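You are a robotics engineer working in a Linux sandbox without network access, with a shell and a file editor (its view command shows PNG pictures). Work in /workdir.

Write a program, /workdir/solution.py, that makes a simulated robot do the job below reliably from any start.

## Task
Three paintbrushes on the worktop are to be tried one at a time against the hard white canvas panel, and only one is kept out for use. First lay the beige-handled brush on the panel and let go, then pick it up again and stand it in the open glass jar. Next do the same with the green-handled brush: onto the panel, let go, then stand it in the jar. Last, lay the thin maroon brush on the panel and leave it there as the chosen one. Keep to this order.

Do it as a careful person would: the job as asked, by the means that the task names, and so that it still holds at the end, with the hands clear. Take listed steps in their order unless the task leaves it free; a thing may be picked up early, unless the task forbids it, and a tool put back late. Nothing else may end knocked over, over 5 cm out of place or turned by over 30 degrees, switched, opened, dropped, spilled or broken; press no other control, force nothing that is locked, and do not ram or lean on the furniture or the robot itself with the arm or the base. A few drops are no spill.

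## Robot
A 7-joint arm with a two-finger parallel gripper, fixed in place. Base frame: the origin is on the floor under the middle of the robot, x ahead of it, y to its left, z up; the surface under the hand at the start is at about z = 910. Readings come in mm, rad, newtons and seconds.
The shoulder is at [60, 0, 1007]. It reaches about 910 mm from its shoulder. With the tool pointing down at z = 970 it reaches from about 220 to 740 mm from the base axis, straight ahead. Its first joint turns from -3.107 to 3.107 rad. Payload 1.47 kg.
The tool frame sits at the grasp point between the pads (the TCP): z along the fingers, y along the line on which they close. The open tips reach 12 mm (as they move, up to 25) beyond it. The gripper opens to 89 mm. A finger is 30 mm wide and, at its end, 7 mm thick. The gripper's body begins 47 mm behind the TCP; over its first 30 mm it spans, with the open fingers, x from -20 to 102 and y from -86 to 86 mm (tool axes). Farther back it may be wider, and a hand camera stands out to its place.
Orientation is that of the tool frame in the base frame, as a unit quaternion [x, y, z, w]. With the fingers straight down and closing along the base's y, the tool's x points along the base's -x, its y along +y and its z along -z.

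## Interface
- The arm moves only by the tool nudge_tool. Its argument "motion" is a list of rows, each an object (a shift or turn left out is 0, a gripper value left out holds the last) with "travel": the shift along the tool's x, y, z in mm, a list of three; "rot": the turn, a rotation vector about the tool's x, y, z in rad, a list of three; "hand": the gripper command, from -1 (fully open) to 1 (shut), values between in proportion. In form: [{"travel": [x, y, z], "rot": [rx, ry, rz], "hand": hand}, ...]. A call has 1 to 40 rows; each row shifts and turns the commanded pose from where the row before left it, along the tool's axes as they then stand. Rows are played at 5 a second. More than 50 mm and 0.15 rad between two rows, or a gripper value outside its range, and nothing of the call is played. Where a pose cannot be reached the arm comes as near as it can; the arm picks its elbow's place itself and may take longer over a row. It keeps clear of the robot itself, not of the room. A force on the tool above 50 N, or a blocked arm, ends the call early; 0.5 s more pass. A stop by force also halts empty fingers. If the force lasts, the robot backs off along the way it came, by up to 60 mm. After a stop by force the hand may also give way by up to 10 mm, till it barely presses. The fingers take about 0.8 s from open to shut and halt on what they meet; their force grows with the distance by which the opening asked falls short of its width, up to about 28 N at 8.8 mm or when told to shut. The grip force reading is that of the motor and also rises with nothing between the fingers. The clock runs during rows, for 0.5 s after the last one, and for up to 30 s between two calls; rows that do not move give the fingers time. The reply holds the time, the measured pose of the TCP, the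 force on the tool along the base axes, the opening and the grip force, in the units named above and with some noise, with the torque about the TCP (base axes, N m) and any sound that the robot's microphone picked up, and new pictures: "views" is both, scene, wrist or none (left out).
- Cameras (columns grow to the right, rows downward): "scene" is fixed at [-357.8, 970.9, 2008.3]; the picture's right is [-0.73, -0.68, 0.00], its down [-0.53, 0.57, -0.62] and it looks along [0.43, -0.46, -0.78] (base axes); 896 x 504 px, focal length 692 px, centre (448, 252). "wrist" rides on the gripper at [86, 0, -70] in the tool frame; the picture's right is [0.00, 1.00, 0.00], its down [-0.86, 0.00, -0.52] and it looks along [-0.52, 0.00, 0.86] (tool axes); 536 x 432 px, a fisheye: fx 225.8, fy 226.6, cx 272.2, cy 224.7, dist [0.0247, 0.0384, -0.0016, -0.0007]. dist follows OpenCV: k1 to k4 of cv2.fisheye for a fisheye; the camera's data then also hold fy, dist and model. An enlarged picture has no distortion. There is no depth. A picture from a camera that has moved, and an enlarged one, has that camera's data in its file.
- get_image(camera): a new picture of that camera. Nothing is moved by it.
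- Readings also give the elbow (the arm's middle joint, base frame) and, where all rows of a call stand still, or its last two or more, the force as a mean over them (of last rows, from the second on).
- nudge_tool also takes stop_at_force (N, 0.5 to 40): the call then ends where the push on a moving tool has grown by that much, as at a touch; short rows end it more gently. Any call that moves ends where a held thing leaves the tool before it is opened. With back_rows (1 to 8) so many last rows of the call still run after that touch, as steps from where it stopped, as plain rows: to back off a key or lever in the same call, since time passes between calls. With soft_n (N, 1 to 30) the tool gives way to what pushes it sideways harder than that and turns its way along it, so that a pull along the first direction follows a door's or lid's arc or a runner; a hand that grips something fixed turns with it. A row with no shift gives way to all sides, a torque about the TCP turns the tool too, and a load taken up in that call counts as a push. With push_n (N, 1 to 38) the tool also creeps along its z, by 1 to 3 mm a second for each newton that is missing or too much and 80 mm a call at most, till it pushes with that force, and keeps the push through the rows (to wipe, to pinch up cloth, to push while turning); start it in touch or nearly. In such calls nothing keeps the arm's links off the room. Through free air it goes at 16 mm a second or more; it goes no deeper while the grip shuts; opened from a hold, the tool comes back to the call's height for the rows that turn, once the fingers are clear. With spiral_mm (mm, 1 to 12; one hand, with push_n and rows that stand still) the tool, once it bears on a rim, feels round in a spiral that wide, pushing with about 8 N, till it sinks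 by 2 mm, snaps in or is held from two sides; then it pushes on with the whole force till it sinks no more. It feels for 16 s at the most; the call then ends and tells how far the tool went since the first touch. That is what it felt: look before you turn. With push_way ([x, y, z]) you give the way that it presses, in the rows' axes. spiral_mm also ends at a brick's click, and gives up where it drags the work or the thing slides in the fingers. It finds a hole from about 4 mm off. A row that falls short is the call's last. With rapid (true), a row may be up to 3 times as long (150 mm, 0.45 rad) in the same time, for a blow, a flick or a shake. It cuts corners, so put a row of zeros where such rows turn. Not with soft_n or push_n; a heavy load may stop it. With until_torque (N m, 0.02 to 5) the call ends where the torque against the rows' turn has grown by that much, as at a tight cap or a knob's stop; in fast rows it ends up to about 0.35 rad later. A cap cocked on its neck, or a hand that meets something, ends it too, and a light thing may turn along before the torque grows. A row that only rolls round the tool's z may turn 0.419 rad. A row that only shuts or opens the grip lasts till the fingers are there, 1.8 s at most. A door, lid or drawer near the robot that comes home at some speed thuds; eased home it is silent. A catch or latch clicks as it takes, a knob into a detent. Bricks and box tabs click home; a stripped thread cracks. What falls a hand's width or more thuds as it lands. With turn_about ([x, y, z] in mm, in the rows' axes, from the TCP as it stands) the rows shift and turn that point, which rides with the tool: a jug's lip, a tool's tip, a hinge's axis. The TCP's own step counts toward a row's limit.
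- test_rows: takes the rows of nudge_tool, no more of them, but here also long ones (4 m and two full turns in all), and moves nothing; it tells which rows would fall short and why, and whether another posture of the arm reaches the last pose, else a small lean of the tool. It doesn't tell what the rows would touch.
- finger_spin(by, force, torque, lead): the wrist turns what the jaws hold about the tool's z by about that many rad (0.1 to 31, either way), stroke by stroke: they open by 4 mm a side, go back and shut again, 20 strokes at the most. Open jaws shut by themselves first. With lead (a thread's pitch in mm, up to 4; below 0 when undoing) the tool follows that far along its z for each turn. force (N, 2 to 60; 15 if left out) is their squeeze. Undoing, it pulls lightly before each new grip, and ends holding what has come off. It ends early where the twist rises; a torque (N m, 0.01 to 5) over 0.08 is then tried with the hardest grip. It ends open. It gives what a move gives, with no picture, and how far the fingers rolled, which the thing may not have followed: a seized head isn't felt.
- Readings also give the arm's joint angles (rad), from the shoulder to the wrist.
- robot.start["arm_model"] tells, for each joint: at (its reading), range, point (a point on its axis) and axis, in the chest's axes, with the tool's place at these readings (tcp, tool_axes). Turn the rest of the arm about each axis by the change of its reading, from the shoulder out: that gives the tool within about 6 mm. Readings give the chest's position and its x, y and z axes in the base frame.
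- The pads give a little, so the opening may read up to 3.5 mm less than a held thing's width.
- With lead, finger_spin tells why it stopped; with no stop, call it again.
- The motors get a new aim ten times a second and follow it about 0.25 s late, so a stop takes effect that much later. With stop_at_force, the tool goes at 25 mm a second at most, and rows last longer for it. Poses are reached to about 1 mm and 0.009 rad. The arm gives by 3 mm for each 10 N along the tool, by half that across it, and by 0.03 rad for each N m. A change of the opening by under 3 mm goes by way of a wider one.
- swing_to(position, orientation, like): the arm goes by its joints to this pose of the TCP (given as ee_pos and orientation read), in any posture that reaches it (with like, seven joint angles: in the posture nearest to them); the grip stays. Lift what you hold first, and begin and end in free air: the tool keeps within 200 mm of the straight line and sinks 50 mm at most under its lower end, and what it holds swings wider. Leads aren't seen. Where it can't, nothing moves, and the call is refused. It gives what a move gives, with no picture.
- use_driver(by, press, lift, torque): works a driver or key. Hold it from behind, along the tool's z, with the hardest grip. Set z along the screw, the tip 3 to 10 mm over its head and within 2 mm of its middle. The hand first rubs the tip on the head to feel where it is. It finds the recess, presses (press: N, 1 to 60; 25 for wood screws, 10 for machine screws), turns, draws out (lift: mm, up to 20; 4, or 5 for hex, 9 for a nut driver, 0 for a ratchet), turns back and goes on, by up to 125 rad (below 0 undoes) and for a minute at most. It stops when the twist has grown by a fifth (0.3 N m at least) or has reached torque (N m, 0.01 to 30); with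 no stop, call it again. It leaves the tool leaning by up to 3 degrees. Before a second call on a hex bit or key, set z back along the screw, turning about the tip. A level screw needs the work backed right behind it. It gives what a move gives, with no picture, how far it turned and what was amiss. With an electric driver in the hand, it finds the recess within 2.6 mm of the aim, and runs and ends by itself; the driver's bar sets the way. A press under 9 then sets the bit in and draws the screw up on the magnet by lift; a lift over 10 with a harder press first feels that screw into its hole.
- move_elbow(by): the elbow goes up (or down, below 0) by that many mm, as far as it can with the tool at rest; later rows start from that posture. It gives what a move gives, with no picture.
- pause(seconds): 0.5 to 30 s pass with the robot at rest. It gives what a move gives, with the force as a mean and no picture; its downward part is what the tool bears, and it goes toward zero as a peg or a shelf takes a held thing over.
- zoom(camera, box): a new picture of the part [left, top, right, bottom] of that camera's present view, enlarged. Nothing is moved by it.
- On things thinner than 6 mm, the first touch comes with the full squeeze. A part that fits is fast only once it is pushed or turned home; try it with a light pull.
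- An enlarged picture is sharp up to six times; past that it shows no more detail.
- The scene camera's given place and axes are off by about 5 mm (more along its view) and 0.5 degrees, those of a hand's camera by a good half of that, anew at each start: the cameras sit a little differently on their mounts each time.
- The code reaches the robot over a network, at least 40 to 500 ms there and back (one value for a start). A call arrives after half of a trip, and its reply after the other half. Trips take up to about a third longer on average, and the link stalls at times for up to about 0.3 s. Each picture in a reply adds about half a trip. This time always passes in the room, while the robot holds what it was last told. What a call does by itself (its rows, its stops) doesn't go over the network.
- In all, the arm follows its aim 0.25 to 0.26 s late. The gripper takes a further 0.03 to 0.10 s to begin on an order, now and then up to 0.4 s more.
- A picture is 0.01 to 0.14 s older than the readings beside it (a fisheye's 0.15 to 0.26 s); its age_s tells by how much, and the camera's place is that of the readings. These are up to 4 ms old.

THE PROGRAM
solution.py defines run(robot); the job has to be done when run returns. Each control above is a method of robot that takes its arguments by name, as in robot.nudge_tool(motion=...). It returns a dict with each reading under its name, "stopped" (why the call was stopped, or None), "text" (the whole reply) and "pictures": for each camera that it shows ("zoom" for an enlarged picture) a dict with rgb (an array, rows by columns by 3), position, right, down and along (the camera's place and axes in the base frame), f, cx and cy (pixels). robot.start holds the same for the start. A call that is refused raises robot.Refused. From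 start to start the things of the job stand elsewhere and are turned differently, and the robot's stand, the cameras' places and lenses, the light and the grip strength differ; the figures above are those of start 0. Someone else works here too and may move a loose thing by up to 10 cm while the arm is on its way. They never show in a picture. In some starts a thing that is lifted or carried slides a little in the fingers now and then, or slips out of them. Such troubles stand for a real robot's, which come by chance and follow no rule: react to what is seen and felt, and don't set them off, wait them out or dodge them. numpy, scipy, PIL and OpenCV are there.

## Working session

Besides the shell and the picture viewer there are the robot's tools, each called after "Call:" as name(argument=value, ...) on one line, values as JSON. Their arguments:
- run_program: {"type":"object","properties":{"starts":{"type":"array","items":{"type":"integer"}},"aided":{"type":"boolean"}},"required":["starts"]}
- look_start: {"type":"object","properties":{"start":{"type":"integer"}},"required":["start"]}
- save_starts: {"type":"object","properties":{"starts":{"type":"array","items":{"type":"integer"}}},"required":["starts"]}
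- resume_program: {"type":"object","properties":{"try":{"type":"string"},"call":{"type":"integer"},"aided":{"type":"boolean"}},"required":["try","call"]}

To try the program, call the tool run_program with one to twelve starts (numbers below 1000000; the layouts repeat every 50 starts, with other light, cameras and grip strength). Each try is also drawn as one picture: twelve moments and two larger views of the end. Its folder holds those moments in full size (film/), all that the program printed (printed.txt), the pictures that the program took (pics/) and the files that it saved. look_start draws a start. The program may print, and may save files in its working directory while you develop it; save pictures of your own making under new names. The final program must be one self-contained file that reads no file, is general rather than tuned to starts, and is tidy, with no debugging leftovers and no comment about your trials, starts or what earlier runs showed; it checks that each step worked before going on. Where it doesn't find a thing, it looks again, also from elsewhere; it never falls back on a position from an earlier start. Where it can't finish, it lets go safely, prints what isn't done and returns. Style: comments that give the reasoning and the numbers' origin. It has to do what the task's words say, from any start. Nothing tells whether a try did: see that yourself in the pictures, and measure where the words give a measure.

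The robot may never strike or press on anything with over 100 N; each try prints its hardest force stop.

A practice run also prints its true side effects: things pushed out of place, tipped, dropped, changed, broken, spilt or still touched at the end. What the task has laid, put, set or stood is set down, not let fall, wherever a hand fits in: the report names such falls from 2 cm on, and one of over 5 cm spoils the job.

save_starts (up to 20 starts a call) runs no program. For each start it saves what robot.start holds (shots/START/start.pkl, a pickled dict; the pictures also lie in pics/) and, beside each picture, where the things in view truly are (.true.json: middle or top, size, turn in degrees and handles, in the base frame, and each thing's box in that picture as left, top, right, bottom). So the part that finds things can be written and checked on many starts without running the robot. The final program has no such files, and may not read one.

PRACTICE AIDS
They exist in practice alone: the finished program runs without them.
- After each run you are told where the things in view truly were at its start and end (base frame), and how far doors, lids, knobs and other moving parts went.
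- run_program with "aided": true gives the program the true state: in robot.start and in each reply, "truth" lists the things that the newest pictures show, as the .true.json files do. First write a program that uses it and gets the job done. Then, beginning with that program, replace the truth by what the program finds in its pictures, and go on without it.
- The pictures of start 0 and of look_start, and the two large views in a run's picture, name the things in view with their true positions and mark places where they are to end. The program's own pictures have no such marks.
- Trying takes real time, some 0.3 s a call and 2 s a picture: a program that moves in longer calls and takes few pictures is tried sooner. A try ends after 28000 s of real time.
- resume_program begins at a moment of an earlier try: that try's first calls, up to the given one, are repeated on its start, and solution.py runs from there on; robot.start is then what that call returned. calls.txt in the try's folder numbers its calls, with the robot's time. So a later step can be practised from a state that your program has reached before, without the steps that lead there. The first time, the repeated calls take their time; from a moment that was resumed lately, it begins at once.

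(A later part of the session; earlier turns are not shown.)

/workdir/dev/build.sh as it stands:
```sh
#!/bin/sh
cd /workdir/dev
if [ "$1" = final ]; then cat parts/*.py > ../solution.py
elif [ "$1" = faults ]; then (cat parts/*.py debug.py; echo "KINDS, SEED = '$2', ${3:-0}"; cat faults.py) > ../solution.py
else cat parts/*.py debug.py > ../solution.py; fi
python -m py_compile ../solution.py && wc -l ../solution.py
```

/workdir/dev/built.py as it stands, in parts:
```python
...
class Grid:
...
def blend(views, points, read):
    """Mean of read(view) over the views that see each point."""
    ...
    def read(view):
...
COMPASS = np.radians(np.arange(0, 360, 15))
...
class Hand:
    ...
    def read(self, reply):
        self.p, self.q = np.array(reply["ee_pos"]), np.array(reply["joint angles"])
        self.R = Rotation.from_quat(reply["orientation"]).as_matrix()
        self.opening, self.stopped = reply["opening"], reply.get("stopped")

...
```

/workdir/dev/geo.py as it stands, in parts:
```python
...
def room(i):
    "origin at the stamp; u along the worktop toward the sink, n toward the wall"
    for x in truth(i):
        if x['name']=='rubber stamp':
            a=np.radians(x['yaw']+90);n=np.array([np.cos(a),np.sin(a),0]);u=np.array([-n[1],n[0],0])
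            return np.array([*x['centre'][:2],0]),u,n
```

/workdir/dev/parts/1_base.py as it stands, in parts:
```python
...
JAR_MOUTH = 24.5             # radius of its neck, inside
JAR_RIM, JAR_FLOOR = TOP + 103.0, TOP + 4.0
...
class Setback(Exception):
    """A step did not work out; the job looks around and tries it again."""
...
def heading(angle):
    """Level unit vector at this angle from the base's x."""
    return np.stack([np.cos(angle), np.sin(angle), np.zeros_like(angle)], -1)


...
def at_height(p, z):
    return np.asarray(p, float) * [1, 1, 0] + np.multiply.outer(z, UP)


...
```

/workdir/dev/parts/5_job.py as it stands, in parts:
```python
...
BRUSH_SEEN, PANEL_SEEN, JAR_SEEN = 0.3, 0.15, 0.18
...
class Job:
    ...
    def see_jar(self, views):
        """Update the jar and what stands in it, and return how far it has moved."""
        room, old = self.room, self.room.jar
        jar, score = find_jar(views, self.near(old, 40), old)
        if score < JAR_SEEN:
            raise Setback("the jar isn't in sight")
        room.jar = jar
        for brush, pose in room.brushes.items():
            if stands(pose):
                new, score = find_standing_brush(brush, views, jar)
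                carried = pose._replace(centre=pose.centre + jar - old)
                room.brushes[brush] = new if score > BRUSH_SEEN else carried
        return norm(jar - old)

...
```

```bash
cd /workdir/dev && cat parts/3_plan.py parts/4_hand.py debug.py
```

```text
# ----------------------------------------------------------------------------
# Planning. Many ways to do a step are checked against the room, and the one
# with the most space and the least motion is taken.
# ----------------------------------------------------------------------------

HOVER = 90.0     # the hand waits this high over a grasp; its camera then sees a whole brush
SPREAD = 32.0    # opening around a handle: 9 mm to spare on each side of the thickest


def corner_gap(a, b):
    """Signed distance to the region where both a and b are below 0."""
    return np.hypot(np.maximum(a, 0), np.maximum(b, 0)) + np.minimum(np.maximum(a, b), 0)


def cylinder_gap(balls, cylinders):
    """The least distance of each set of balls from upright cylinders."""
    x, y, z, radius = np.moveaxis(balls.astype(np.float32), -1, 0)
    gap = np.full(x.shape[:-1], 500.0)
    for cx, cy, size, bottom, top in np.float32(cylinders):
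        outside = corner_gap(np.hypot(x - cx, y - cy) - size, np.maximum(bottom - z, z - top))
        gap = np.minimum(gap, (outside - radius).min(-1))
    return gap


def brush_balls(brush, pose):
    s = np.linspace(brush.stations[0], brush.stations[-1], 19)
    centres = along(pose, s)
    radii = np.broadcast_to(radius_at(brush, s)[:, None], centres.shape[:-1] + (1,))
    return np.concatenate([centres, radii], -1)


def shortfall(gap, least, ample):
    """A cost that grows from 0 to 1 as a gap shrinks, and is endless below the least."""
    return np.where(gap < least, np.inf, ramp(gap, ample, least) ** 2)


def some_cheap(cost, count):
    """Of very many choices, a varied lot of the cheaper ones will do."""
    order = np.argsort(cost + RANDOM.uniform(0, 3, len(cost)))[:count]
    return order[np.isfinite(cost[order])]


def pick_from(stack, index):
    """The same index into each field of a Pose, an Entry or Ways."""
    return type(stack)(*(field[index] for field in stack))


def grasps(brush, stations, tilts, camera_sides):
    """Ways to hold a lying brush, as its poses in the tool frame.

    A positive tilt points the fingers toward the tail, and camera side 1 puts
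    the camera there. The fingertips' lowest corner stays 1 mm off the surface.
    """
    s, tilt, side = (c[:, None] for c in combinations(stations, np.radians(tilts), camera_sides))
    x, _, z = np.eye(3)
    axis = -side * np.cos(tilt) * x - np.sin(tilt) * z
    up = side * np.sin(tilt) * x - np.cos(tilt) * z
    corner = -15 * side * np.sign(tilt) * x + tip_reach(SPREAD) * z
    return Pose(corner + (radius_at(brush, 20) - 1) * up - s * axis, axis)


def tool_pose(grasp, pose, side):
    """The tool's pose that brings a held brush to a pose, with the hand on the given side."""
    def frame(axis, toward):
        third = unit(np.cross(axis, toward))
        return np.stack(np.broadcast_arrays(axis, np.cross(third, axis), third), -1)

    R = frame(pose.axis, side) @ np.swapaxes(frame(grasp.axis, -UP), -1, -2)
    return pose.centre - apply(R, grasp.centre), R


def panel_pose(brush, panel):
    """A brush along each of the panel's diagonals, both ways: the only lines of 218 mm.

    The thin brush fits. A flat one is shifted so that its bristles, which bear
    on the surface, are on the panel and only its raised tail sticks out.
    """
    corner = np.arctan2(PANEL[1], PANEL[0])
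    turns = np.array([corner, -corner, np.pi + corner, np.pi - corner])
    axis = heading(bearing(panel.axis) + turns)
    shift = max(brush.stations[-1] - 104, 0)    # the tip ends 5 mm short of the corner
    return Pose(panel.centre + radius_at(brush, 20) * UP - shift * axis, axis)


# A way into the jar: the level direction in which the hand points, the brush's
# lean, the direction of that lean, how far beside the jar's middle it passes,
# and how far it bows toward the hand at first.
Entry = namedtuple("Entry", "azimuth lean toward aside bow")
JAR_STROKE = 145.0   # from the jar's floor to where the tail waits 40 mm over the rim


def jar_pose(brush, jar, entry, height):
    """The brush with its tail this far from the jar's floor, and the side its hand is on.

    It goes in leaning, so that it has only a little way to tip, in a known
    direction, when it is let go. The bow keeps the arm low and within reach.
    """
    _, lean, _, aside, bow = (np.asarray(field)[..., None] for field in entry)
    toward, side = heading(entry.toward), -heading(entry.azimuth)
    height, slant = np.asarray(height)[..., None], UP + lean * toward
    # The rim is crossed off its middle, which leaves the tail room on the floor.
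    mouth = at_height(jar, JAR_RIM) + 25 * lean * toward + aside * np.cross(UP, toward)
    tail = mouth - (JAR_RIM - JAR_FLOOR) * slant + height * unit(slant)
    axis = unit(slant + bow * height / JAR_STROKE * side)
    return Pose(tail - brush.stations[0] * axis, axis), side


def off_middle(jar, pose):
    """How far from the jar's middle a brush's axis crosses the level of the rim."""
    crossing = pose.centre + (JAR_RIM - pose.centre[..., 2:]) / pose.axis[..., 2:] * pose.axis
    return norm((crossing - jar)[..., :2])


def brush_cylinders(brush, pose):
    return [(x, y, r + 1, z - r, z + r) for x, y, z, r in brush_balls(brush, pose)]


WITHDRAWAL = 70.0    # back along the fingers, clear of a standing brush
COMPASS = np.radians(np.arange(0, 360, 15))

# Grasps as stations, tilts in degrees and camera sides. For the jar, the fingers
# have to stay above its rim, and the camera has to look toward the tail.
LAY_GRASPS = (-70, -50, -25, 0, 20, 32), (0, -10, 10, -20, 20, -35, 35), (1, -1)
JAR_GRASPS = (20, 33, 46), (20, 35, 45), (1,)

# For each way to do a step: the index of the choice, the posture to start in,
# the cost, and the balls that hand and arm sweep.
Ways = namedtuple("Ways", "choice q cost swept")


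class Room:
    """The furniture and the things as last seen, and plans that keep clear of them."""

    def __init__(self, arm, inward, edge):
        self.arm, self.inward, self.edge = arm, inward, edge
        self.along = np.cross(UP, inward)
        self.panel = self.jar = None
        self.brushes = {}
        # Until the survey is done, the whole worktop counts as filled up to 235 mm.
        self.bystanders = [cylinder(inward * (edge + 5000), 5000, 0, 235)]

    def depth(self, points):
        return points @ self.inward - self.edge

    def place(self, aside, depth, z):
        return aside * self.along + (self.edge + depth) * self.inward + z * UP

    def on_panel(self, brush):
        """Whether the brush lies there with all of it over the panel but its very ends."""
        pose = self.brushes.get(brush)
        return (pose is not None and not stands(pose)
                and over_panel(self.panel, along(pose, [-75, 85])).all())

    def obstacles(self, without, jar=True):
        cylinders = list(self.bystanders)
        if jar and self.jar is not None:
            cylinders += [cylinder(self.jar, JAR_RADIUS, 0, 85), cylinder(self.jar, 30, 85, 103)]
        for brush, pose in self.brushes.items():
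            if brush != without:
                cylinders += brush_cylinders(brush, pose)
        return cylinders

    def gap(self, balls, cylinders, touching=0):
        """Distance from the room. The first `touching` balls may meet the worktop."""
        depth, z = self.depth(balls[..., :3]), balls[..., 2]
        worktop = corner_gap(-depth, z - TOP)
        worktop[..., :touching] = np.inf
        fixed = np.min([worktop, corner_gap(SHELF - depth, SHELF_Z - z), WALL - depth], 0)
        return np.minimum((fixed - balls[..., 3]).min(-1), cylinder_gap(balls, cylinders))

    def arm_gap(self, q, hand, cylinders):
        """The links' distance from the room, and the hand's from the robot's own body."""
        links = self.arm.balls(q)
        outer = np.concatenate([links[:, 12:], hand], 1)
        column = [(*self.arm.shoulder[:2], 70, 0, self.arm.shoulder[2] + 60)]
        upper = (norm(outer[:, :, None, :3] - links[:, None, :3, :3])
                 - outer[:, :, None, 3] - links[:, None, :3, 3]).min((1, 2))
        return np.min([self.gap(links, cylinders), cylinder_gap(outer, column), upper], 0)

    def ways(self, brush, p, R, cost):
        """The postures in which the tool can follow each row of poses."""
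        cylinders, balls = self.obstacles(brush), hand_balls(SPREAD)
        # The wrist is 247 mm behind the TCP and gets at most 730 mm from the shoulder.
        cost = np.where(norm(p - 247 * R[..., 2] - self.arm.shoulder).max(1) < 730, cost, np.inf)
        choice = some_cheap(cost, 3000)
        gap = self.gap(place_balls(balls, p[choice], R[choice]), cylinders, PAD_BALLS).min(1)
        cost = cost[choice] + 3 * shortfall(gap, 3, 25)
        lot = some_cheap(cost, 500)
        if not len(lot):
            return Ways(lot, np.zeros((0, 7)), np.zeros(0), np.zeros((0, 1, 4)))
        index, start = self.arm.postures(p[choice[lot], 0], R[choice[lot], 0])
        # A wrist bent backward is a long swing from the other postures, so it costs extra.
        choice, cost = choice[lot[index]], cost[lot[index]] + 1.5 * ramp(start[:, 5], 0.4, -0.2)
        q, swept = start, []
        for k in range(p.shape[1]):
            q, found = self.arm.solve(p[choice, k], R[choice, k], q, 4)
            hand = place_balls(balls, p[choice, k], R[choice, k])
            gap = self.arm_gap(q, hand[:, PAD_BALLS:], cylinders)
            slack = np.where(found, self.arm.slack(q), -1)
            cost += 2 * (shortfall(gap, 15, 60) + shortfall(slack, 0, 0.4)) / p.shape[1]
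            swept += [hand, self.arm.balls(q)[:, 6:] + (0, 0, 0, 12)]
        return pick_from(Ways(choice, start, cost, np.concatenate(swept, 1)), np.isfinite(cost))

    def tool_over(self, grasp, pose, height):
        """The tool's pose for a brush at this height over a lying pose."""
        # At long reach the hand rolls toward the shoulder. On the worktop that may be
        # 0.1 rad: with one finger down, the pads still get below a thin handle's middle.
        out = (pose.centre - self.arm.shoulder) * (1, 1, 0)
        roll = ramp(norm(out), 630, 710)[..., None] * (0.1 + 0.15 * height / HOVER)
        return tool_pose(grasp, Pose(pose.centre + height * UP, pose.axis), UP - roll * unit(out))

    def ways_down(self, brush, grasp, pose):
        """Ways to come down to lying poses, with or for the brush."""
        p, R = zip(*[self.tool_over(grasp, pose, height) for height in np.linspace(HOVER, 0, 4)])
        return self.ways(brush, np.stack(p, 1), np.stack(R, 1), np.zeros(len(p[0])))

    def ways_to_lay(self, brush, grasp, poses):
        """Ways to lay the brush down, for each grasp and pose, and the pose of each."""
        which, where = combinations(range(len(grasp.centre)), range(len(poses.centre)))
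        grasp, pose = pick_from(grasp, which), pick_from(poses, where)
        ways = self.ways_down(brush, grasp, pose)
        # Upright fingers near the brush's balance point, 15 mm from its middle, hold it best.
        cost = (3 * shortfall(cylinder_gap(brush_balls(brush, pose), self.obstacles(brush)), 2, 25)
                + 1.5 * np.abs(grasp.axis[:, 2]) + 0.008 * np.abs(station(grasp) - 15))
        return (ways._replace(choice=which[ways.choice], cost=ways.cost + cost[ways.choice]),
                where[ways.choice])

    def ways_to_stand(self, brush, grasp, hindrance):
        """Ways into the jar, for each grasp and entry, and the entry of each."""
        outward = bearing(self.jar - self.arm.shoulder)
        azimuth, lean, turn, aside, bow = combinations(
            outward + np.radians(np.arange(-135, 136, 7.5)), (0.17, 0.3), COMPASS[::2],
            (0,) if brush == BEIGE_BRUSH else (-12, 0, 12), (0, 0.35))
        entry = Entry(azimuth, lean, azimuth + turn, aside, bow)
        heights = np.linspace(JAR_STROKE, 0, 5)[:, None]
        pose, side = jar_pose(brush, self.jar, entry, heights)
        moving = brush_balls(brush, pose)
        # Tipping sideways it lands on a finger, which may drag it round toward the hand.
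        resting = entry.toward + np.outer((0, 0.6, 1.2), np.sin(turn) * (np.cos(turn) < 0.4))
        cost = (3 * shortfall(self.gap(moving, self.obstacles(brush, jar=False), 19).min(0), -3, 12)
                + shortfall(JAR_MOUTH - 7 - off_middle(self.jar, pose)[2:].max(0), 2, 14)
                + np.interp(resting, COMPASS, hindrance, period=2 * np.pi).max(0) + bow
                + 0.25 * (1 - np.cos(turn)))    # leaning away, it tips out of the fingers
        # The hand's picture ends at a slope of 0.42 to the fingers; the mouth should be in it.
        ahead = along(grasp, [brush.stations[0] - 40])[:, 0] - CAMERA
        awkward = 1.5 * ramp(ahead[:, 0] / ahead[:, 2], 0.3, 0.55) + 0.004 * station(grasp)
        which, way = combinations(range(len(grasp.centre)), some_cheap(cost, len(cost)))
        p, R = tool_pose(pick_from(grasp, which), pick_from(pose, np.s_[:, way]), side[way])
        p = np.vstack([p, [p[-1] - share * WITHDRAWAL * R[-1, :, :, 2] for share in (0.5, 1)]])
        R = np.vstack([R, R[[-1, -1]]])
        ways = self.ways(brush, p.swapaxes(0, 1), R.swapaxes(0, 1), cost[way] + awkward[which])
        way = way[ways.choice]
        swept = np.concatenate([ways.swept, moving[-1, way] - (0, 0, 0, 3)], 1)
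        return ways._replace(choice=which[ways.choice], swept=swept), pick_from(entry, way)

    def hindrance(self, brush):
        """What it costs the later steps if this brush leans each way in the jar."""
        steps = []
        for later in BRUSHES[BRUSHES.index(brush) + 1:]:
            options, places = grasps(later, *LAY_GRASPS), panel_pose(later, self.panel)
            empty = copy.copy(self)
            empty.brushes = {other: pose for other, pose in self.brushes.items() if stands(pose)}
            steps += [self.ways_down(later, options, self.brushes[later]),
                      empty.ways_to_lay(later, options, places)[0]]
            if later != MAROON_BRUSH:
                options = grasps(later, *JAR_GRASPS)
                steps += [empty.ways_to_lay(later, options, places)[0],
                          empty.ways_to_stand(later, options, 0 * COMPASS)[0]]
        costs = np.zeros(len(COMPASS))
        for ways in steps:
            # Only what comes within 130 mm of the jar can meet a brush in it.
            distance = norm(ways.swept[..., :2] - self.jar[:2]) - ways.swept[..., 3]
            balls = ways.swept[:, (distance < 130).any(0)] if (distance < 130).any() else ways.swept
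            for k, toward in enumerate(heading(COMPASS)[:, :2]):
                resting = standing_pose(brush, self.jar, np.r_[-29 * toward, 18 * toward])
                gap = cylinder_gap(balls, brush_cylinders(brush, resting))
                costs[k] += (ways.cost + 3 * shortfall(gap, 3, 25)).min(initial=15)
        # It may come to rest a step of the compass off its aim.
        costs = (np.roll(costs, 1) + 2 * costs + np.roll(costs, -1)) / 4
        return costs - costs.min()

    def costs_to_jar(self, brush):
        """For each diagonal of the panel, the cost of going on from there to the jar."""
        options, poses = grasps(brush, *JAR_GRASPS), panel_pose(brush, self.panel)
        onward, _ = self.ways_to_stand(brush, options, self.hindrance(brush))
        return np.array([best_chain(None, self.ways_down(brush, options, pick_from(poses, k)),
                                    onward).min(initial=20) for k in range(4)])

    def route(self, start, goal, balls, held):
        """Postures to swing through, each reached in a straight line of the joints."""
        cylinders = self.obstacles(held)

        def gap(q):
            hand = place_balls(balls, *self.arm.forward(q)[:2])
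            return np.minimum(self.gap(hand, cylinders), self.arm_gap(q, hand, cylinders) - 10)

        ends = np.array([start, goal])
        (first, last), spare = self.arm.forward(ends)[0], gap(ends) - 2
        for stops in (0, 1, 2, 3, 3, 5, 5):
            count, t = 100 if stops else 1, np.linspace(0, 1, stops + 2)[:, None]
            arch = np.sqrt(np.maximum(4 * t * (1 - t), 0))
            lift = (RANDOM.uniform(0, 250, (count, 1, 1)) * UP
                    + RANDOM.normal(0, 25 * stops, (count, 1, 3)) * [1, 1, 0])
            q = start + t * (goal - start) + arch * RANDOM.normal(0, 0.1 * stops, (count, 1, 7))
            aim = first + t * (last - first) + arch * lift
            q = self.arm.solve(aim.reshape(-1, 3), None, q.reshape(-1, 7), 6)[0].reshape(q.shape)
            q[:, 0], q[:, -1] = start, goal
            share = np.linspace(0, 1, 80 // (stops + 1))[:, None]
            path = q[:, :-1, None] + share * np.diff(q, axis=1)[:, :, None]
            tcp = self.arm.forward(path.reshape(-1, 7))[0].reshape(path.shape[:-1] + (3,))
            # swing_to takes another way if the tool strays 200 mm or sinks 50 mm.
            line = tcp[:, :, :1] + share * (tcp[:, :, -1:] - tcp[:, :, :1])
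            good = ((norm(tcp - line) < 130)
                    & (tcp[..., 2] > line[..., 2].min(2, keepdims=True) - 30)).all((1, 2))
            good &= (self.arm.slack(q[:, 1:-1]) > 0).all(1)
            cost = norm(np.diff(q, axis=1)).sum(1)
            if held:
                # Low and over the worktop, a brush that slips can be picked up again.
                inside = min(60, self.depth(first), self.depth(last)) - 20
                good &= self.depth(tcp).min((1, 2)) > inside
                cost += tcp[..., 2].mean((1, 2)) / 100
            # 25 mm are kept, or near an end as much as that end has.
            for k in np.flatnonzero(good)[np.argsort(cost[good])]:
                samples = path[k].reshape(-1, 7)
                need = np.min(spare + 60 * norm(samples[:, None] - ends) ** 2, 1)
                if (gap(samples) > np.minimum(need, 25)).all():
                    return q[k, 1:]
        return None


def best_chain(q, first, second):
    """The cheapest way to go on from posture q by a first and a second way with one grasp."""
    if not len(first.cost) or not len(second.cost):
        return np.full(len(first.cost), np.inf)
    travel = np.where(first.choice[:, None] == second.choice,
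                      effort(first.q[:, None], second.q) + second.cost, np.inf)
    return (0 if q is None else 0.3 * effort(q, first.q)) + first.cost + travel.min(1)


def effort(q0, q1):
    """The cost of a swing; the last joint only spins the hand and counts less."""
    return 0.4 * norm((q1 - q0) * [1, 1, 1, 1, 1, 1, 0.5])


# ----------------------------------------------------------------------------
# Driving the robot
# ----------------------------------------------------------------------------

class Hand:
    """The robot's controls in base coordinates, with its latest readings."""

    def __init__(self, robot):
        self.robot, self.arm = robot, Arm(robot.start)
        self.corrections = {"wrist": np.zeros(6), "scene": np.zeros(6)}
        self.read(robot.start)

    def read(self, reply):
        self.p, self.q = np.array(reply["ee_pos"]), np.array(reply["joint angles"])
        self.R = Rotation.from_quat(reply["orientation"]).as_matrix()
        self.opening, self.stopped = reply["opening"], reply.get("stopped")

    def settle(self):
        """Wait out the arm's lag and a picture's age, 0.26 s each."""
        self.read(self.robot.pause(seconds=0.5))

    def glide(self, p, R=None, step=18.0, touch=None):
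        """Go straight to a pose; with touch (N), say whether something stopped the hand."""
        spin = self.R.T @ turn_between(self.R, self.R if R is None else R)
        count = int(np.clip(np.ceil(max(norm(p - self.p) / step, norm(spin) / 0.08)), 1, 40))
        frames = self.R @ Rotation.from_rotvec(np.outer(range(count), spin / count)).as_matrix()
        rows = [{"travel": ((p - self.p) / count @ frame).tolist(), "rot": (spin / count).tolist()}
                for frame in frames]
        guard = {"stop_at_force": touch} if touch else {}
        self.read(self.robot.nudge_tool(motion=rows, **guard))
        stopped = self.stopped
        self.settle()
        self.stopped = stopped
        return bool(stopped)

    def set_opening(self, opening):
        self.read(self.robot.nudge_tool(motion=[{"hand": 1 - 2 * opening / FULL_OPENING}]))
        self.settle()

    def swing(self, q, splits=3):
        """Go to a posture; a stretch for which swing_to finds no way is done in halves."""
        p, R = self.arm.forward(q[None])[:2]
        quaternion = Rotation.from_matrix(R[0]).as_quat()
        try:
            self.read(self.robot.swing_to(position=p[0].tolist(), orientation=quaternion.tolist(),
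                                          like=q.tolist()))
        except self.robot.Refused:
            if not splits:
                raise
            self.swing((self.q + q) / 2, splits - 1)
            if not self.stopped:
                self.swing(q, splits - 1)

    def view(self, camera, picture):
        hand = place_balls(hand_balls(self.opening), self.p, self.R)
        if camera == "wrist":
            balls = hand[:-3]    # the last three are this camera itself
        else:
            balls = np.vstack([hand, self.arm.balls(self.q[None])[0]])
        return View(camera, picture, self.corrections[camera], balls)

    def picture(self, camera):
        return self.view(camera, self.robot.get_image(camera=camera)["pictures"][camera])

    def enlarged(self, camera, box):
        reply = self.robot.zoom(camera=camera, box=[float(edge) for edge in box])
        return self.view(camera, reply["pictures"]["zoom"])

    def close_up(self, view, points):
        """An enlarged picture of the points, as a list that is empty if they are out of view."""
        pixels = view.project(points)
        pixels = np.clip(pixels[pixels[:, 0] > -1e3], 0, view.size)
        if not len(pixels) or np.ptp(pixels, axis=0).min() < 20:
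            return []
        return [self.enlarged(view.camera, [*pixels.min(0), *pixels.max(0)])]


# ---- development only: logging ----
import pickle, time, traceback
_run = run
def run(robot):
    log = {'calls': [], 'looks': []}
    truth = {}
    def f(v, n=0): return '[' + ' '.join(f'{x:.{n}f}' for x in np.ravel(v)) + ']'
    out = open('log.txt', 'w')
    def note(*a): print(f"{log.get('t', 0):6.1f}", *[str(x).replace('the force on the tool changed by as much as was asked; the commanded pose now lies on the row\'s line, as far along as the tool got', 'TOUCH') for x in a], file=out, flush=True)
    import builtins
    globals()['print'] = lambda *a, **k: builtins.print(*a, **k) if k else (builtins.print(f"{log.get('t', 0):.0f}", *a), note('PRINT', *a))
    class Spy:
        start = robot.start; Refused = robot.Refused
        def __getattr__(self, name):
            def call(**kw):
                try: r = getattr(robot, name)(**kw)
                except robot.Refused as x:
                    note('REFUSED', name, x, f(kw.get('like', []), 2), 'from', f(log.get('q', []), 2)); raise
                if r.get('truth') is not None: log['truth'] = r['truth'] + log.get('truth', [])[:60]
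                if 'time_s' in r: log['t'] = r['time_s']; log['q'] = r['joint angles']
                if name == 'swing_to':
                    d = np.abs(np.array(r['joint angles']) - kw['like']).max()
                    note('  swing', f(r['ee_pos']), f(r['joint angles'], 1), f'dq {d:.2f}' if d > .05 else '', r['stopped'] or '')
                elif name == 'nudge_tool' and (r['stopped'] or 'hand' in kw['motion'][0]):
                    note('  nudge', f(r['ee_pos'], 1), 'F', f(r['force'], 1), 'open', r['opening'], r['gripper_force'], r['stopped'] or '')
                if 'sound' in r or 'thud' in r['text']: note('  SOUND', r.get('sound'), [l for l in r['text'].split('\n') if 'thud' in l])
                return r
            return call
    def true(word, c):
        L = [x for x in log.get('truth', []) if word in x['name'] and 'centre' in x]
        L = [x for x in L[:12] if norm(np.array(x['centre']) - c) < 150] or L
        return min(L[:3], key=lambda x: norm(np.array(x['centre']) - c)) if L else None
    def wrap(name, show):
        old = globals()[name]
        def new(*a):
            r = old(*a); note(' ', name[5:], show(a, r)); return r
        globals()[name] = new
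    def versus(word, c):
        x = true(word, c)
        return '' if x is None else f" err {f(c - x['centre'])} yaw {x['yaw']:.0f} tilt {x['tilt']}"
    def brush(a, r): return f"{a[0].name[:5]} {r[1]:.2f} {f(r[0].centre)} yaw {np.degrees(bearing(r[0].axis)):.0f} tilt {np.degrees(np.arcsin(r[0].axis[2])):.0f}" + versus('paintbrush', r[0].centre)
    def held(a, r):
        c, d = a[3] + a[4] @ r[0].centre, a[4] @ r[0].axis
        x = true('paintbrush', c); tr = ''
        if x is not None:
            ct = (np.array(x['centre']) - a[3]) @ a[4]; tr = f" TRUE-in-hand {f(ct, 1)}"
        return (f"{a[0].name[:5]} {r[1]:.2f} station {(PAD - r[0].centre) @ r[0].axis:.0f} (slid {(r[0].centre - a[2].centre) @ r[0].axis:.0f}) pivot {np.degrees(np.cross(a[2].axis, r[0].axis)[1]):.1f}"
                f" yaw {np.degrees(bearing(d)):.0f} tilt {np.degrees(np.arcsin(d[2])):.0f}" + versus('paintbrush', c) + tr)
    wrap('find_lying_brush', brush); wrap('find_standing_brush', brush); wrap('find_held_brush', held)
    wrap('find_panel', lambda a, r: f"{r[1]:.2f} {f(r[0].centre)} yaw {np.degrees(bearing(r[0].axis)) - 90:.0f}" + versus('canvas', r[0].centre))
    wrap('find_jar', lambda a, r: f"{r[1]:.2f} {f(r[0])}" + versus('glass', r[0] + 51 * UP))
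    def step(name):
        old = getattr(Job, name)
        def new(self, *a, **k):
            note(name.upper(), *[getattr(x, 'name', x) for x in a if not isinstance(x, np.ndarray)])
            return old(self, *a, **k)
        setattr(Job, name, new)
    for name in ('try_on_panel', 'stand_in_jar', 'take_stock', 'put_aside', 'check_all', 'give_up'):
        if hasattr(Job, name): step(name)
    def keeper(name):
        old = getattr(Job, name)
        def new(self, *a, **k):
            views = old(self, *a, **k)
            log['job'] = self
            pickle.dump(dict(kind=name, t=log['t'], p=self.hand.p, R=self.hand.R, q=self.hand.q, opening=self.hand.opening, corr=self.hand.corrections,
                             held=self.held and self.held.name, grasp=self.grasp and tuple(self.grasp), truth=log.get('truth'), n=self.room.inward, e=self.room.edge,
                             views=[(v.camera, v.data, np.packbits(v.free > .99)) for v in views]), open(f"look{len(log['looks']):02d}.pkl", 'wb'))
            note(f"  look{len(log['looks']):02d}"); log['looks'].append(1)
            return views
        setattr(Job, name, new)
    keeper('look'); keeper('survey')
    try: _run(Spy())
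    except Exception: print(traceback.format_exc())
```

```bash
cd /workdir/dev && python - <<'E'
p='parts/5_job.py'
s=open(p).read()
old='''        if score < JAR_SEEN:
            raise Setback("the jar isn't in sight")
        room.jar = jar
'''
new='''        if score < JAR_SEEN:
            # A clear view has three quarters of the rim. Where the robot itself hides
            # more, the jar is looked for again from closer by.
            rim = at_height(old, JAR_RIM) + JAR_MOUTH * heading(COMPASS)
            if blend(views, rim, lambda view: 1.0).mean() > 0.55:
                raise Setback("the jar isn't in sight")
            return 0
        room.jar = jar
'''
assert old in s
open(p,'w').write(s.replace(old,new))
E
./build.sh; ls /workdir; ls /workdir/runs 2>/dev/null | tail
```

```text
1733 ../solution.py
__pycache__
dev
pics
runs
shots
solution.py
start0
015_start103
015_start105
015_start107
015_start108
015_start109
015_start110
016_start105
016_start107
016_start112
016_start113
```

Call:
run_program(starts=[107,57])

```text
start 107: the program ran to its end; ended at 358 s after 280 calls; force stops 0; side effects: none; picture: runs/017_start107/film.png
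truly, at the start (base frame, mm): flat paintbrush middle [58.0, 444.0, 917.0], turned 176.0 degrees; small canvas panel middle [322.0, 298.0, 912.0], turned -81.0 degrees; brush jar top [459.0, 739.0, 914.0], turned -140.0 degrees; flat paintbrush middle [187.0, 569.0, 917.0], turned 135.0 degrees; short maroon paintbrush middle [459.0, 466.0, 914.0], turned 91.0 degrees; water mister middle [370.0, 646.0, 1022.0], turned -125.0 degrees; water mister trigger middle [387.0, 671.0, 1090.0], turned to -0.0 degrees (shut 0.0, open 20.0); lid middle [283.0, 778.0, 917.0], turned 135.0 degrees
truly, at the end (base frame, mm): flat paintbrush middle [438.0, 746.0, 1023.0], turned 167.0 degrees; small canvas panel middle [324.0, 300.0, 912.0], turned -81.0 degrees; brush jar top [459.0, 739.0, 914.0], turned -140.0 degrees; flat paintbrush middle [465.0, 717.0, 1025.0], turned -52.0 degrees; short maroon paintbrush middle [321.0, 301.0, 918.0], turned 45.0 degrees; water mister trigger middle [387.0, 671.0, 1090.0], turned to -0.0 degrees (shut 0.0, open 20.0); water mister middle [370.0, 646.0, 1022.0], turned -125.0 degrees; rubber stamp middle [426.0, 108.0, 949.0], turned -45.0 degrees; ink pad middle [515.0, 203.0, 918.0], turned -45.0 degrees
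truly, parts that move: water mister trigger turns from 0 (shut) to 20 (open) degrees: -0 at the start, -0 to -0 on the way, -0 at the end; green paint pump head slides from 0 (shut) to 20 (open) mm: -0 at the start, -0 to -0 on the way, -0 at the end; top sink unit drawer slides from 0 (shut) to 475 (open) mm: 0 at the start, 0 to 0 on the way, 0 at the end
357 Done: two brushes stand in the jar, the maroon one lies on the panel.

start 57: the program ran to its end; ended at 391 s after 278 calls; force stops 0; side effects: none; picture: runs/017_start57/film.png
truly, at the start (base frame, mm): flat paintbrush middle [58.0, 444.0, 917.0], turned 176.0 degrees; small canvas panel middle [322.0, 298.0, 912.0], turned -81.0 degrees; brush jar top [459.0, 739.0, 914.0], turned -140.0 degrees; flat paintbrush middle [187.0, 569.0, 917.0], turned 135.0 degrees; short maroon paintbrush middle [459.0, 466.0, 914.0], turned 91.0 degrees; rubber stamp middle [426.0, 108.0, 949.0], turned -45.0 degrees; ink pad middle [515.0, 203.0, 918.0], turned -45.0 degrees; green paint pump head middle [677.0, 415.0, 1095.0], slid to -0.0 (shut 0.0, open 20.0); water mister middle [370.0, 646.0, 1022.0], turned -125.0 degrees; water mister trigger middle [387.0, 671.0, 1090.0], turned to -0.0 degrees (shut 0.0, open 20.0); green paint pump middle [692.0, 430.0, 988.0], turned -45.0 degrees; mixing cup middle [529.0, 593.0, 936.0], turned 135.0 degrees
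truly, at the end (base frame, mm): flat paintbrush middle [438.0, 746.0, 1023.0], turned 163.0 degrees; small canvas panel middle [324.0, 302.0, 912.0], turned -81.0 degrees; brush jar top [459.0, 739.0, 914.0], turned -140.0 degrees; flat paintbrush middle [477.0, 726.0, 1025.0], turned -65.0 degrees; short maroon paintbrush middle [329.0, 298.0, 918.0], turned 46.0 degrees; water mister trigger middle [387.0, 671.0, 1090.0], turned to -0.0 degrees (shut 0.0, open 20.0); water mister middle [370.0, 646.0, 1022.0], turned -125.0 degrees; rubber stamp middle [426.0, 108.0, 949.0], turned -45.0 degrees; ink pad middle [515.0, 203.0, 918.0], turned -45.0 degrees
truly, parts that move: green paint pump head slides from 0 (shut) to 20 (open) mm: -0 at the start, -0 to -0 on the way, -0 at the end; water mister trigger turns from 0 (shut) to 20 (open) degrees: -0 at the start, -0 to -0 on the way, -0 at the end
390 Done: two brushes stand in the jar, the maroon one lies on the panel.
```

```bash
cd /workdir/dev && ls ../runs | tail -4 && cat ../runs/017_start107/log.txt | cut -c1-170 | head -150
```

```text
016_start112
016_start113
017_start107
017_start57
   3.6 TAKE_STOCK
   6.8   swing [104 614 1195] [1.6 0.2 -0.0 1.2 -0.1 1.3 0.4]  
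   9.9   swing [122 426 1195] [1.5 -0.4 0.0 1.9 -0.2 1.3 0.5]  
  13.8   swing [335 439 1195] [1.0 -0.1 0.0 1.7 -0.1 1.2 0.2]  
  17.1   swing [324 223 1196] [0.7 -0.7 -0.0 2.1 0.0 1.3 -0.0]  
  20.1   swing [526 220 1195] [0.7 -0.2 -0.3 1.7 0.0 1.2 -0.1]  
  23.8   swing [543 34 1195] [0.3 -0.3 -0.2 1.8 0.1 1.2 -0.4]  
  24.9   look00
  24.9   panel 0.35 [318 297 914] yaw -260
  24.9   jar 0.24 [457 738 910]
  24.9   lying_brush beige 0.87 [55 446 917] yaw 175 tilt 0
  24.9   standing_brush beige -0.01 [452 713 1020] yaw -85 tilt 62
  24.9   lying_brush green 0.79 [185 571 917] yaw 135 tilt 0
  24.9   standing_brush green 0.00 [458 717 1022] yaw -110 tilt 64
  24.9   lying_brush maroo 0.85 [457 468 914] yaw 91 tilt 0
  24.9   standing_brush maroo -0.10 [439 742 1008] yaw 110 tilt 70
  24.9 TRY_ON_PANEL beige brush
  56.5   nudge [543.0 34.2 1194.9] F [-1.0 0.2 -0.1] open 32.2 0.1 
  60.3   swing [304 310 1184] [0.7 -0.3 0.1 1.8 0.1 1.6 -0.9] dq 0.05 
  61.9   swing [35 448 1025] [1.2 -0.1 0.4 2.0 0.0 1.3 -1.5]  
  63.0   look01
  63.0   lying_brush beige 0.89 [57 443 917] yaw 176 tilt 0
  66.3   look02
  66.3   lying_brush beige 0.81 [59 443 917] yaw 176 tilt 0
  74.3   nudge [39.8 444.7 934.9] F [0.1 -0.6 -0.1] open 32.2 0.5 stopped in row 13: TOUCH
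  78.5   nudge [40.2 444.4 935.7] F [-0.1 0.5 -0.5] open 13.5 22.8 
  82.1   look03
  82.1   held_brush beige 0.81 station 17 (slid 2) pivot -0.2 yaw 176 tilt -0
  85.2   swing [317 298 1028] [0.8 -0.3 0.0 2.2 0.0 1.3 -1.8]  
  86.2   look04
  86.2   held_brush beige 0.75 station 17 (slid -0) pivot 0.0 yaw 154 tilt -0
  86.2   panel 0.30 [319 294 914] yaw -260
  91.3   look05
  91.3   held_brush beige 0.71 station 16 (slid 1) pivot 0.4 yaw 154 tilt 0
  91.3   panel 0.31 [319 301 914] yaw -261
  99.7   nudge [319.4 300.9 939.5] F [0.5 -0.4 0.7] open 13.1 23.0 stopped in row 10: TOUCH
 101.9   nudge [320.0 300.3 939.3] F [-0.2 0.2 0.2] open 32.0 0.0 
 105.5   look06
 105.5   panel 0.29 [319 299 914] yaw -262
 105.5   lying_brush beige 0.87 [334 293 921] yaw 155 tilt 0
 105.5 STAND_IN_JAR beige brush
 115.0   nudge [315.6 299.2 1027.8] F [-0.4 -0.6 0.0] open 32.0 0.1 
 121.4   swing [321 300 1034] [0.1 -0.5 0.8 2.2 0.0 1.2 1.3]  
 122.4   look07
 122.4   lying_brush beige 0.89 [335 295 921] yaw 154 tilt 0
 125.7   look08
 125.7   lying_brush beige 0.81 [335 295 921] yaw 154 tilt 0
 133.4   nudge [323.1 302.6 942.4] F [-0.4 0.7 0.0] open 32.0 0.1 stopped in row 12: TOUCH
 137.4   nudge [323.0 302.7 943.6] F [0.9 -0.1 0.3] open 13.5 22.6 
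 141.4   look09
 141.4   held_brush beige 0.85 station 8 (slid -0) pivot 1.0 yaw 156 tilt -1
 146.1   swing [438 449 1110] [-0.1 0.2 1.0 1.6 0.2 1.1 1.3]  
 147.4   swing [482 576 1158] [0.1 0.7 1.1 1.2 0.4 0.9 1.5]  
 149.6   swing [453 680 1179] [0.5 0.9 0.7 0.9 1.0 1.0 1.4] dq 0.43 
 150.7   look10
 150.7   held_brush beige 0.87 station 10 (slid -2) pivot -0.3 yaw -92 tilt 73
 150.7   jar 0.23 [460 736 910]
 154.1   look11
 154.1   held_brush beige 0.87 station 9 (slid 0) pivot 0.2 yaw -100 tilt 75
 154.1   jar 0.32 [459 738 910]
 169.5   nudge [458.2 717.5 1049.8] F [0.2 -0.2 0.4] open 13.5 22.8 stopped in row 13: TOUCH
 170.5   look12
 170.5   jar 0.21 [462 736 910]
 172.1   nudge [458.2 717.5 1049.8] F [-0.9 0.3 0.3] open 31.6 0.0 
 176.3   look13
 176.3   standing_brush beige 2.22 [436 750 1023] yaw 170 tilt 65
 176.3 TRY_ON_PANEL green brush
 182.1   nudge [479.7 659.3 1076.3] F [-0.1 0.1 0.5] open 31.6 0.0 
 186.9   swing [477 535 1164] [0.7 0.1 0.2 1.8 0.7 0.3 1.1]  
 188.0   swing [410 501 1166] [1.0 -0.1 -0.0 2.1 0.4 0.3 1.4] dq 0.05 
 189.2   swing [322 498 1138] [1.3 -0.2 -0.2 2.1 0.0 0.5 1.8]  
 191.0   swing [170 585 1025] [1.5 0.4 -0.1 1.3 0.0 1.4 2.1]  
 192.0   look14
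 192.0   lying_brush green 0.77 [187 571 917] yaw 135 tilt 0
 195.2   look15
 195.2   lying_brush green 0.76 [188 570 917] yaw 135 tilt 0
 203.1   nudge [173.1 585.0 934.9] F [-0.2 0.1 1.2] open 31.6 0.0 stopped in row 12: TOUCH
 206.9   nudge [173.3 585.2 935.3] F [-0.2 -0.9 0.6] open 13.6 22.2 
 210.6   look16
 210.6   held_brush green 0.88 station 19 (slid 2) pivot 0.5 yaw 135 tilt -0
 213.4   swing [317 300 1030] [1.3 -0.3 -0.4 2.1 -0.1 1.3 1.4] dq 0.08 
 214.5   look17
 214.5   held_brush green 0.86 station 18 (slid 1) pivot -1.4 yaw 153 tilt 1
 214.5   panel 0.26 [318 303 914] yaw -260
 218.8   look18
 218.8   held_brush green 0.88 station 17 (slid 1) pivot -0.6 yaw 155 tilt 1
 218.8   panel 0.23 [318 301 914] yaw -260
 228.6   nudge [316.0 301.7 939.4] F [-0.4 0.0 0.2] open 14.1 23.2 stopped in row 16: TOUCH
 230.8   nudge [315.9 301.8 939.3] F [-0.1 0.1 0.4] open 32.2 0.0 
 234.7   look19
 234.7   panel 0.26 [320 303 914] yaw -259
 234.7   lying_brush green 0.86 [336 296 921] yaw 154 tilt 0
 234.7 STAND_IN_JAR green brush
 241.9   nudge [316.9 300.1 1029.4] F [-0.2 0.3 0.5] open 32.2 0.1 
 246.6   swing [292 317 1033] [0.3 -0.5 0.9 2.2 -0.3 1.2 1.6]  
 247.7   look20
 247.7   lying_brush green 0.84 [336 296 921] yaw 154 tilt 0
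 251.0   look21
 251.0   lying_brush green 0.85 [337 295 921] yaw 154 tilt 0
 259.1   nudge [294.4 316.2 942.9] F [-0.2 -0.1 0.6] open 32.2 0.5 stopped in row 13: TOUCH
 263.1   nudge [294.8 317.0 943.8] F [-0.3 0.0 0.0] open 11.9 22.9 
 266.8   look22
 266.8   held_brush green 0.85 station 36 (slid 1) pivot 0.4 yaw 153 tilt -0
 271.6   swing [332 339 1099] [0.3 -0.4 0.3 2.1 0.4 1.2 0.8]  
 273.0   swing [381 414 1146] [0.1 0.1 0.5 1.7 0.8 1.5 0.7] dq 0.09 
 274.3   swing [433 508 1186] [-0.1 0.6 1.0 1.4 0.8 1.2 1.3]  
 276.7   swing [495 656 1207] [0.6 0.8 0.5 0.8 0.7 0.9 2.1] dq 0.43 
 277.8   look23
 277.8   held_brush green 0.88 station 38 (slid -2) pivot -0.1 yaw -53 tilt 74
 277.8   jar 0.31 [462 742 910]
 277.8   standing_brush beige 2.30 [438 750 1020] yaw 165 tilt 63
 281.4   look24
 281.4   held_brush green 0.89 station 38 (slid -0) pivot -0.0 yaw -52 tilt 73
 281.4   jar 0.30 [459 739 910]
 281.4   standing_brush beige 2.21 [437 749 1022] yaw 168 tilt 64
 297.8   nudge [469.9 688.8 1069.9] F [1.1 0.0 0.6] open 11.9 22.4 stopped in row 13: TOUCH
 298.9   look25
 298.9   jar 0.16 [462 731 910]
 300.3   nudge [469.7 689.0 1070.0] F [0.1 0.0 0.7] open 31.5 0.0 
 303.8   look26
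 303.8   standing_brush green 1.46 [466 719 1024] yaw -54 tilt 66
 303.8 TRY_ON_PANEL maroon brush
 305.2   nudge [481.5 623.9 1093.1] F [0.2 -0.6 0.5] open 31.5 0.0 
 309.0   swing [513 568 1063] [0.6 0.6 0.3 1.2 0.5 1.0 0.4]  
 311.0   swing [458 488 1025] [0.9 0.6 0.0 1.1 -0.0 1.5 -0.7]  
 312.1   look27
 312.1   lying_brush maroo 0.88 [458 467 914] yaw 90 tilt 0
 315.1   look28
 315.1   lying_brush maroo 0.82 [459 467 914] yaw 90 tilt 0
 322.6   nudge [457.7 487.3 934.8] F [0.2 -0.7 0.0] open 31.9 0.5 stopped in row 12: TOUCH
 326.6   nudge [458.1 486.7 935.9] F [0.8 -0.3 -0.1] open 9.3 22.8 
 330.3   look29
 330.3   held_brush maroo 0.77 station 20 (slid -0) pivot 0.6 yaw 90 tilt 0
 333.1   swing [335 318 1029] [0.8 -0.2 0.0 2.1 0.0 1.3 0.0]  
 334.1   look30
 334.1   held_brush maroo 0.81 station 21 (slid -1) pivot 0.2 yaw 48 tilt 0
 334.1   panel 0.39 [320 300 914] yaw -260
 338.3   look31
 338.3   held_brush maroo 0.80 station 21 (slid -0) pivot -0.0 yaw 45 tilt 0
 338.3   panel 0.36 [319 302 914] yaw -260
 347.3   nudge [335.3 316.0 939.9] F [-0.6 -0.3 1.0] open 9.3 23.2 stopped in row 13: TOUCH
 349.6   nudge [335.3 316.1 939.9] F [-0.4 0.3 -0.4] open 32.0 0.1 
 353.2   look32
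 353.2   panel 0.38 [320 303 914] yaw -260
 353.2   lying_brush maroo 0.85 [319 302 918] yaw 45 tilt 0
 353.2 CHECK_ALL
 356.0   swing [209 340 1195] [1.2 -0.6 0.0 2.1 -0.1 1.3 0.3]  
 357.0   look33
 357.0   standing_brush beige 1.95 [434 747 1022] yaw 167 tilt 64
 357.0   standing_brush green 1.01 [461 714 1025] yaw -47 tilt 67
```

View /workdir/runs/017_start107/film.png

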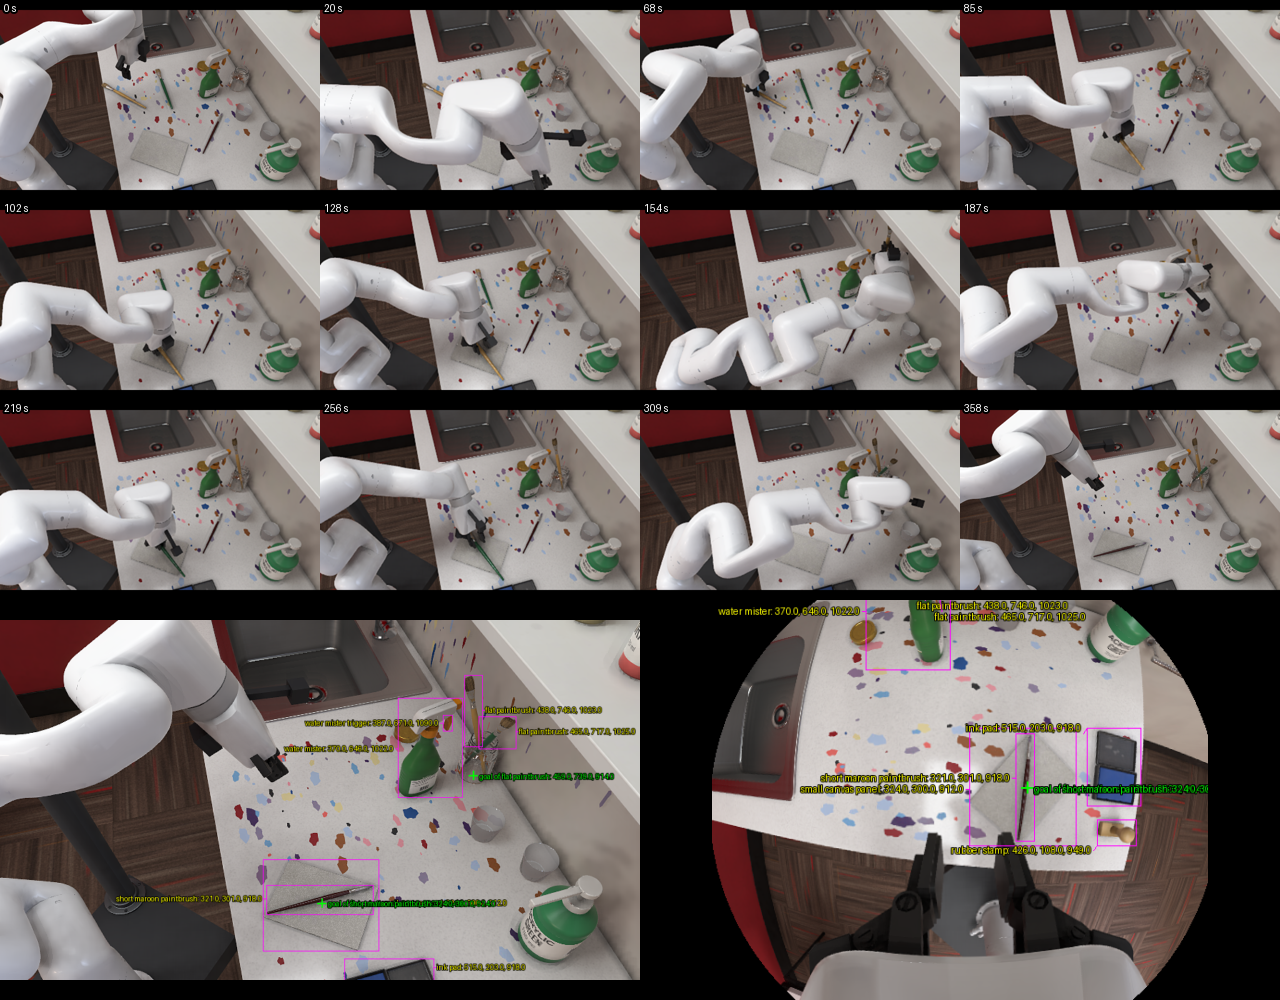

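```bash
cd /workdir/dev && rm -rf parts_v3 && cp -r parts parts_v3 && ./build.sh final && grep -n -i -E "debug|pickle|open\(|truth|start [0-9]|trial" ../solution.py; md5sum ../solution.py; tail -5 ../solution.py
```

```text
1658 ../solution.py
f1e65ef1ec51037b18560196c61b19a8  ../solution.py
        print("Not done:", "; ".join(left) or "the result couldn't be confirmed")


def run(robot):
    Job(robot).run()
```

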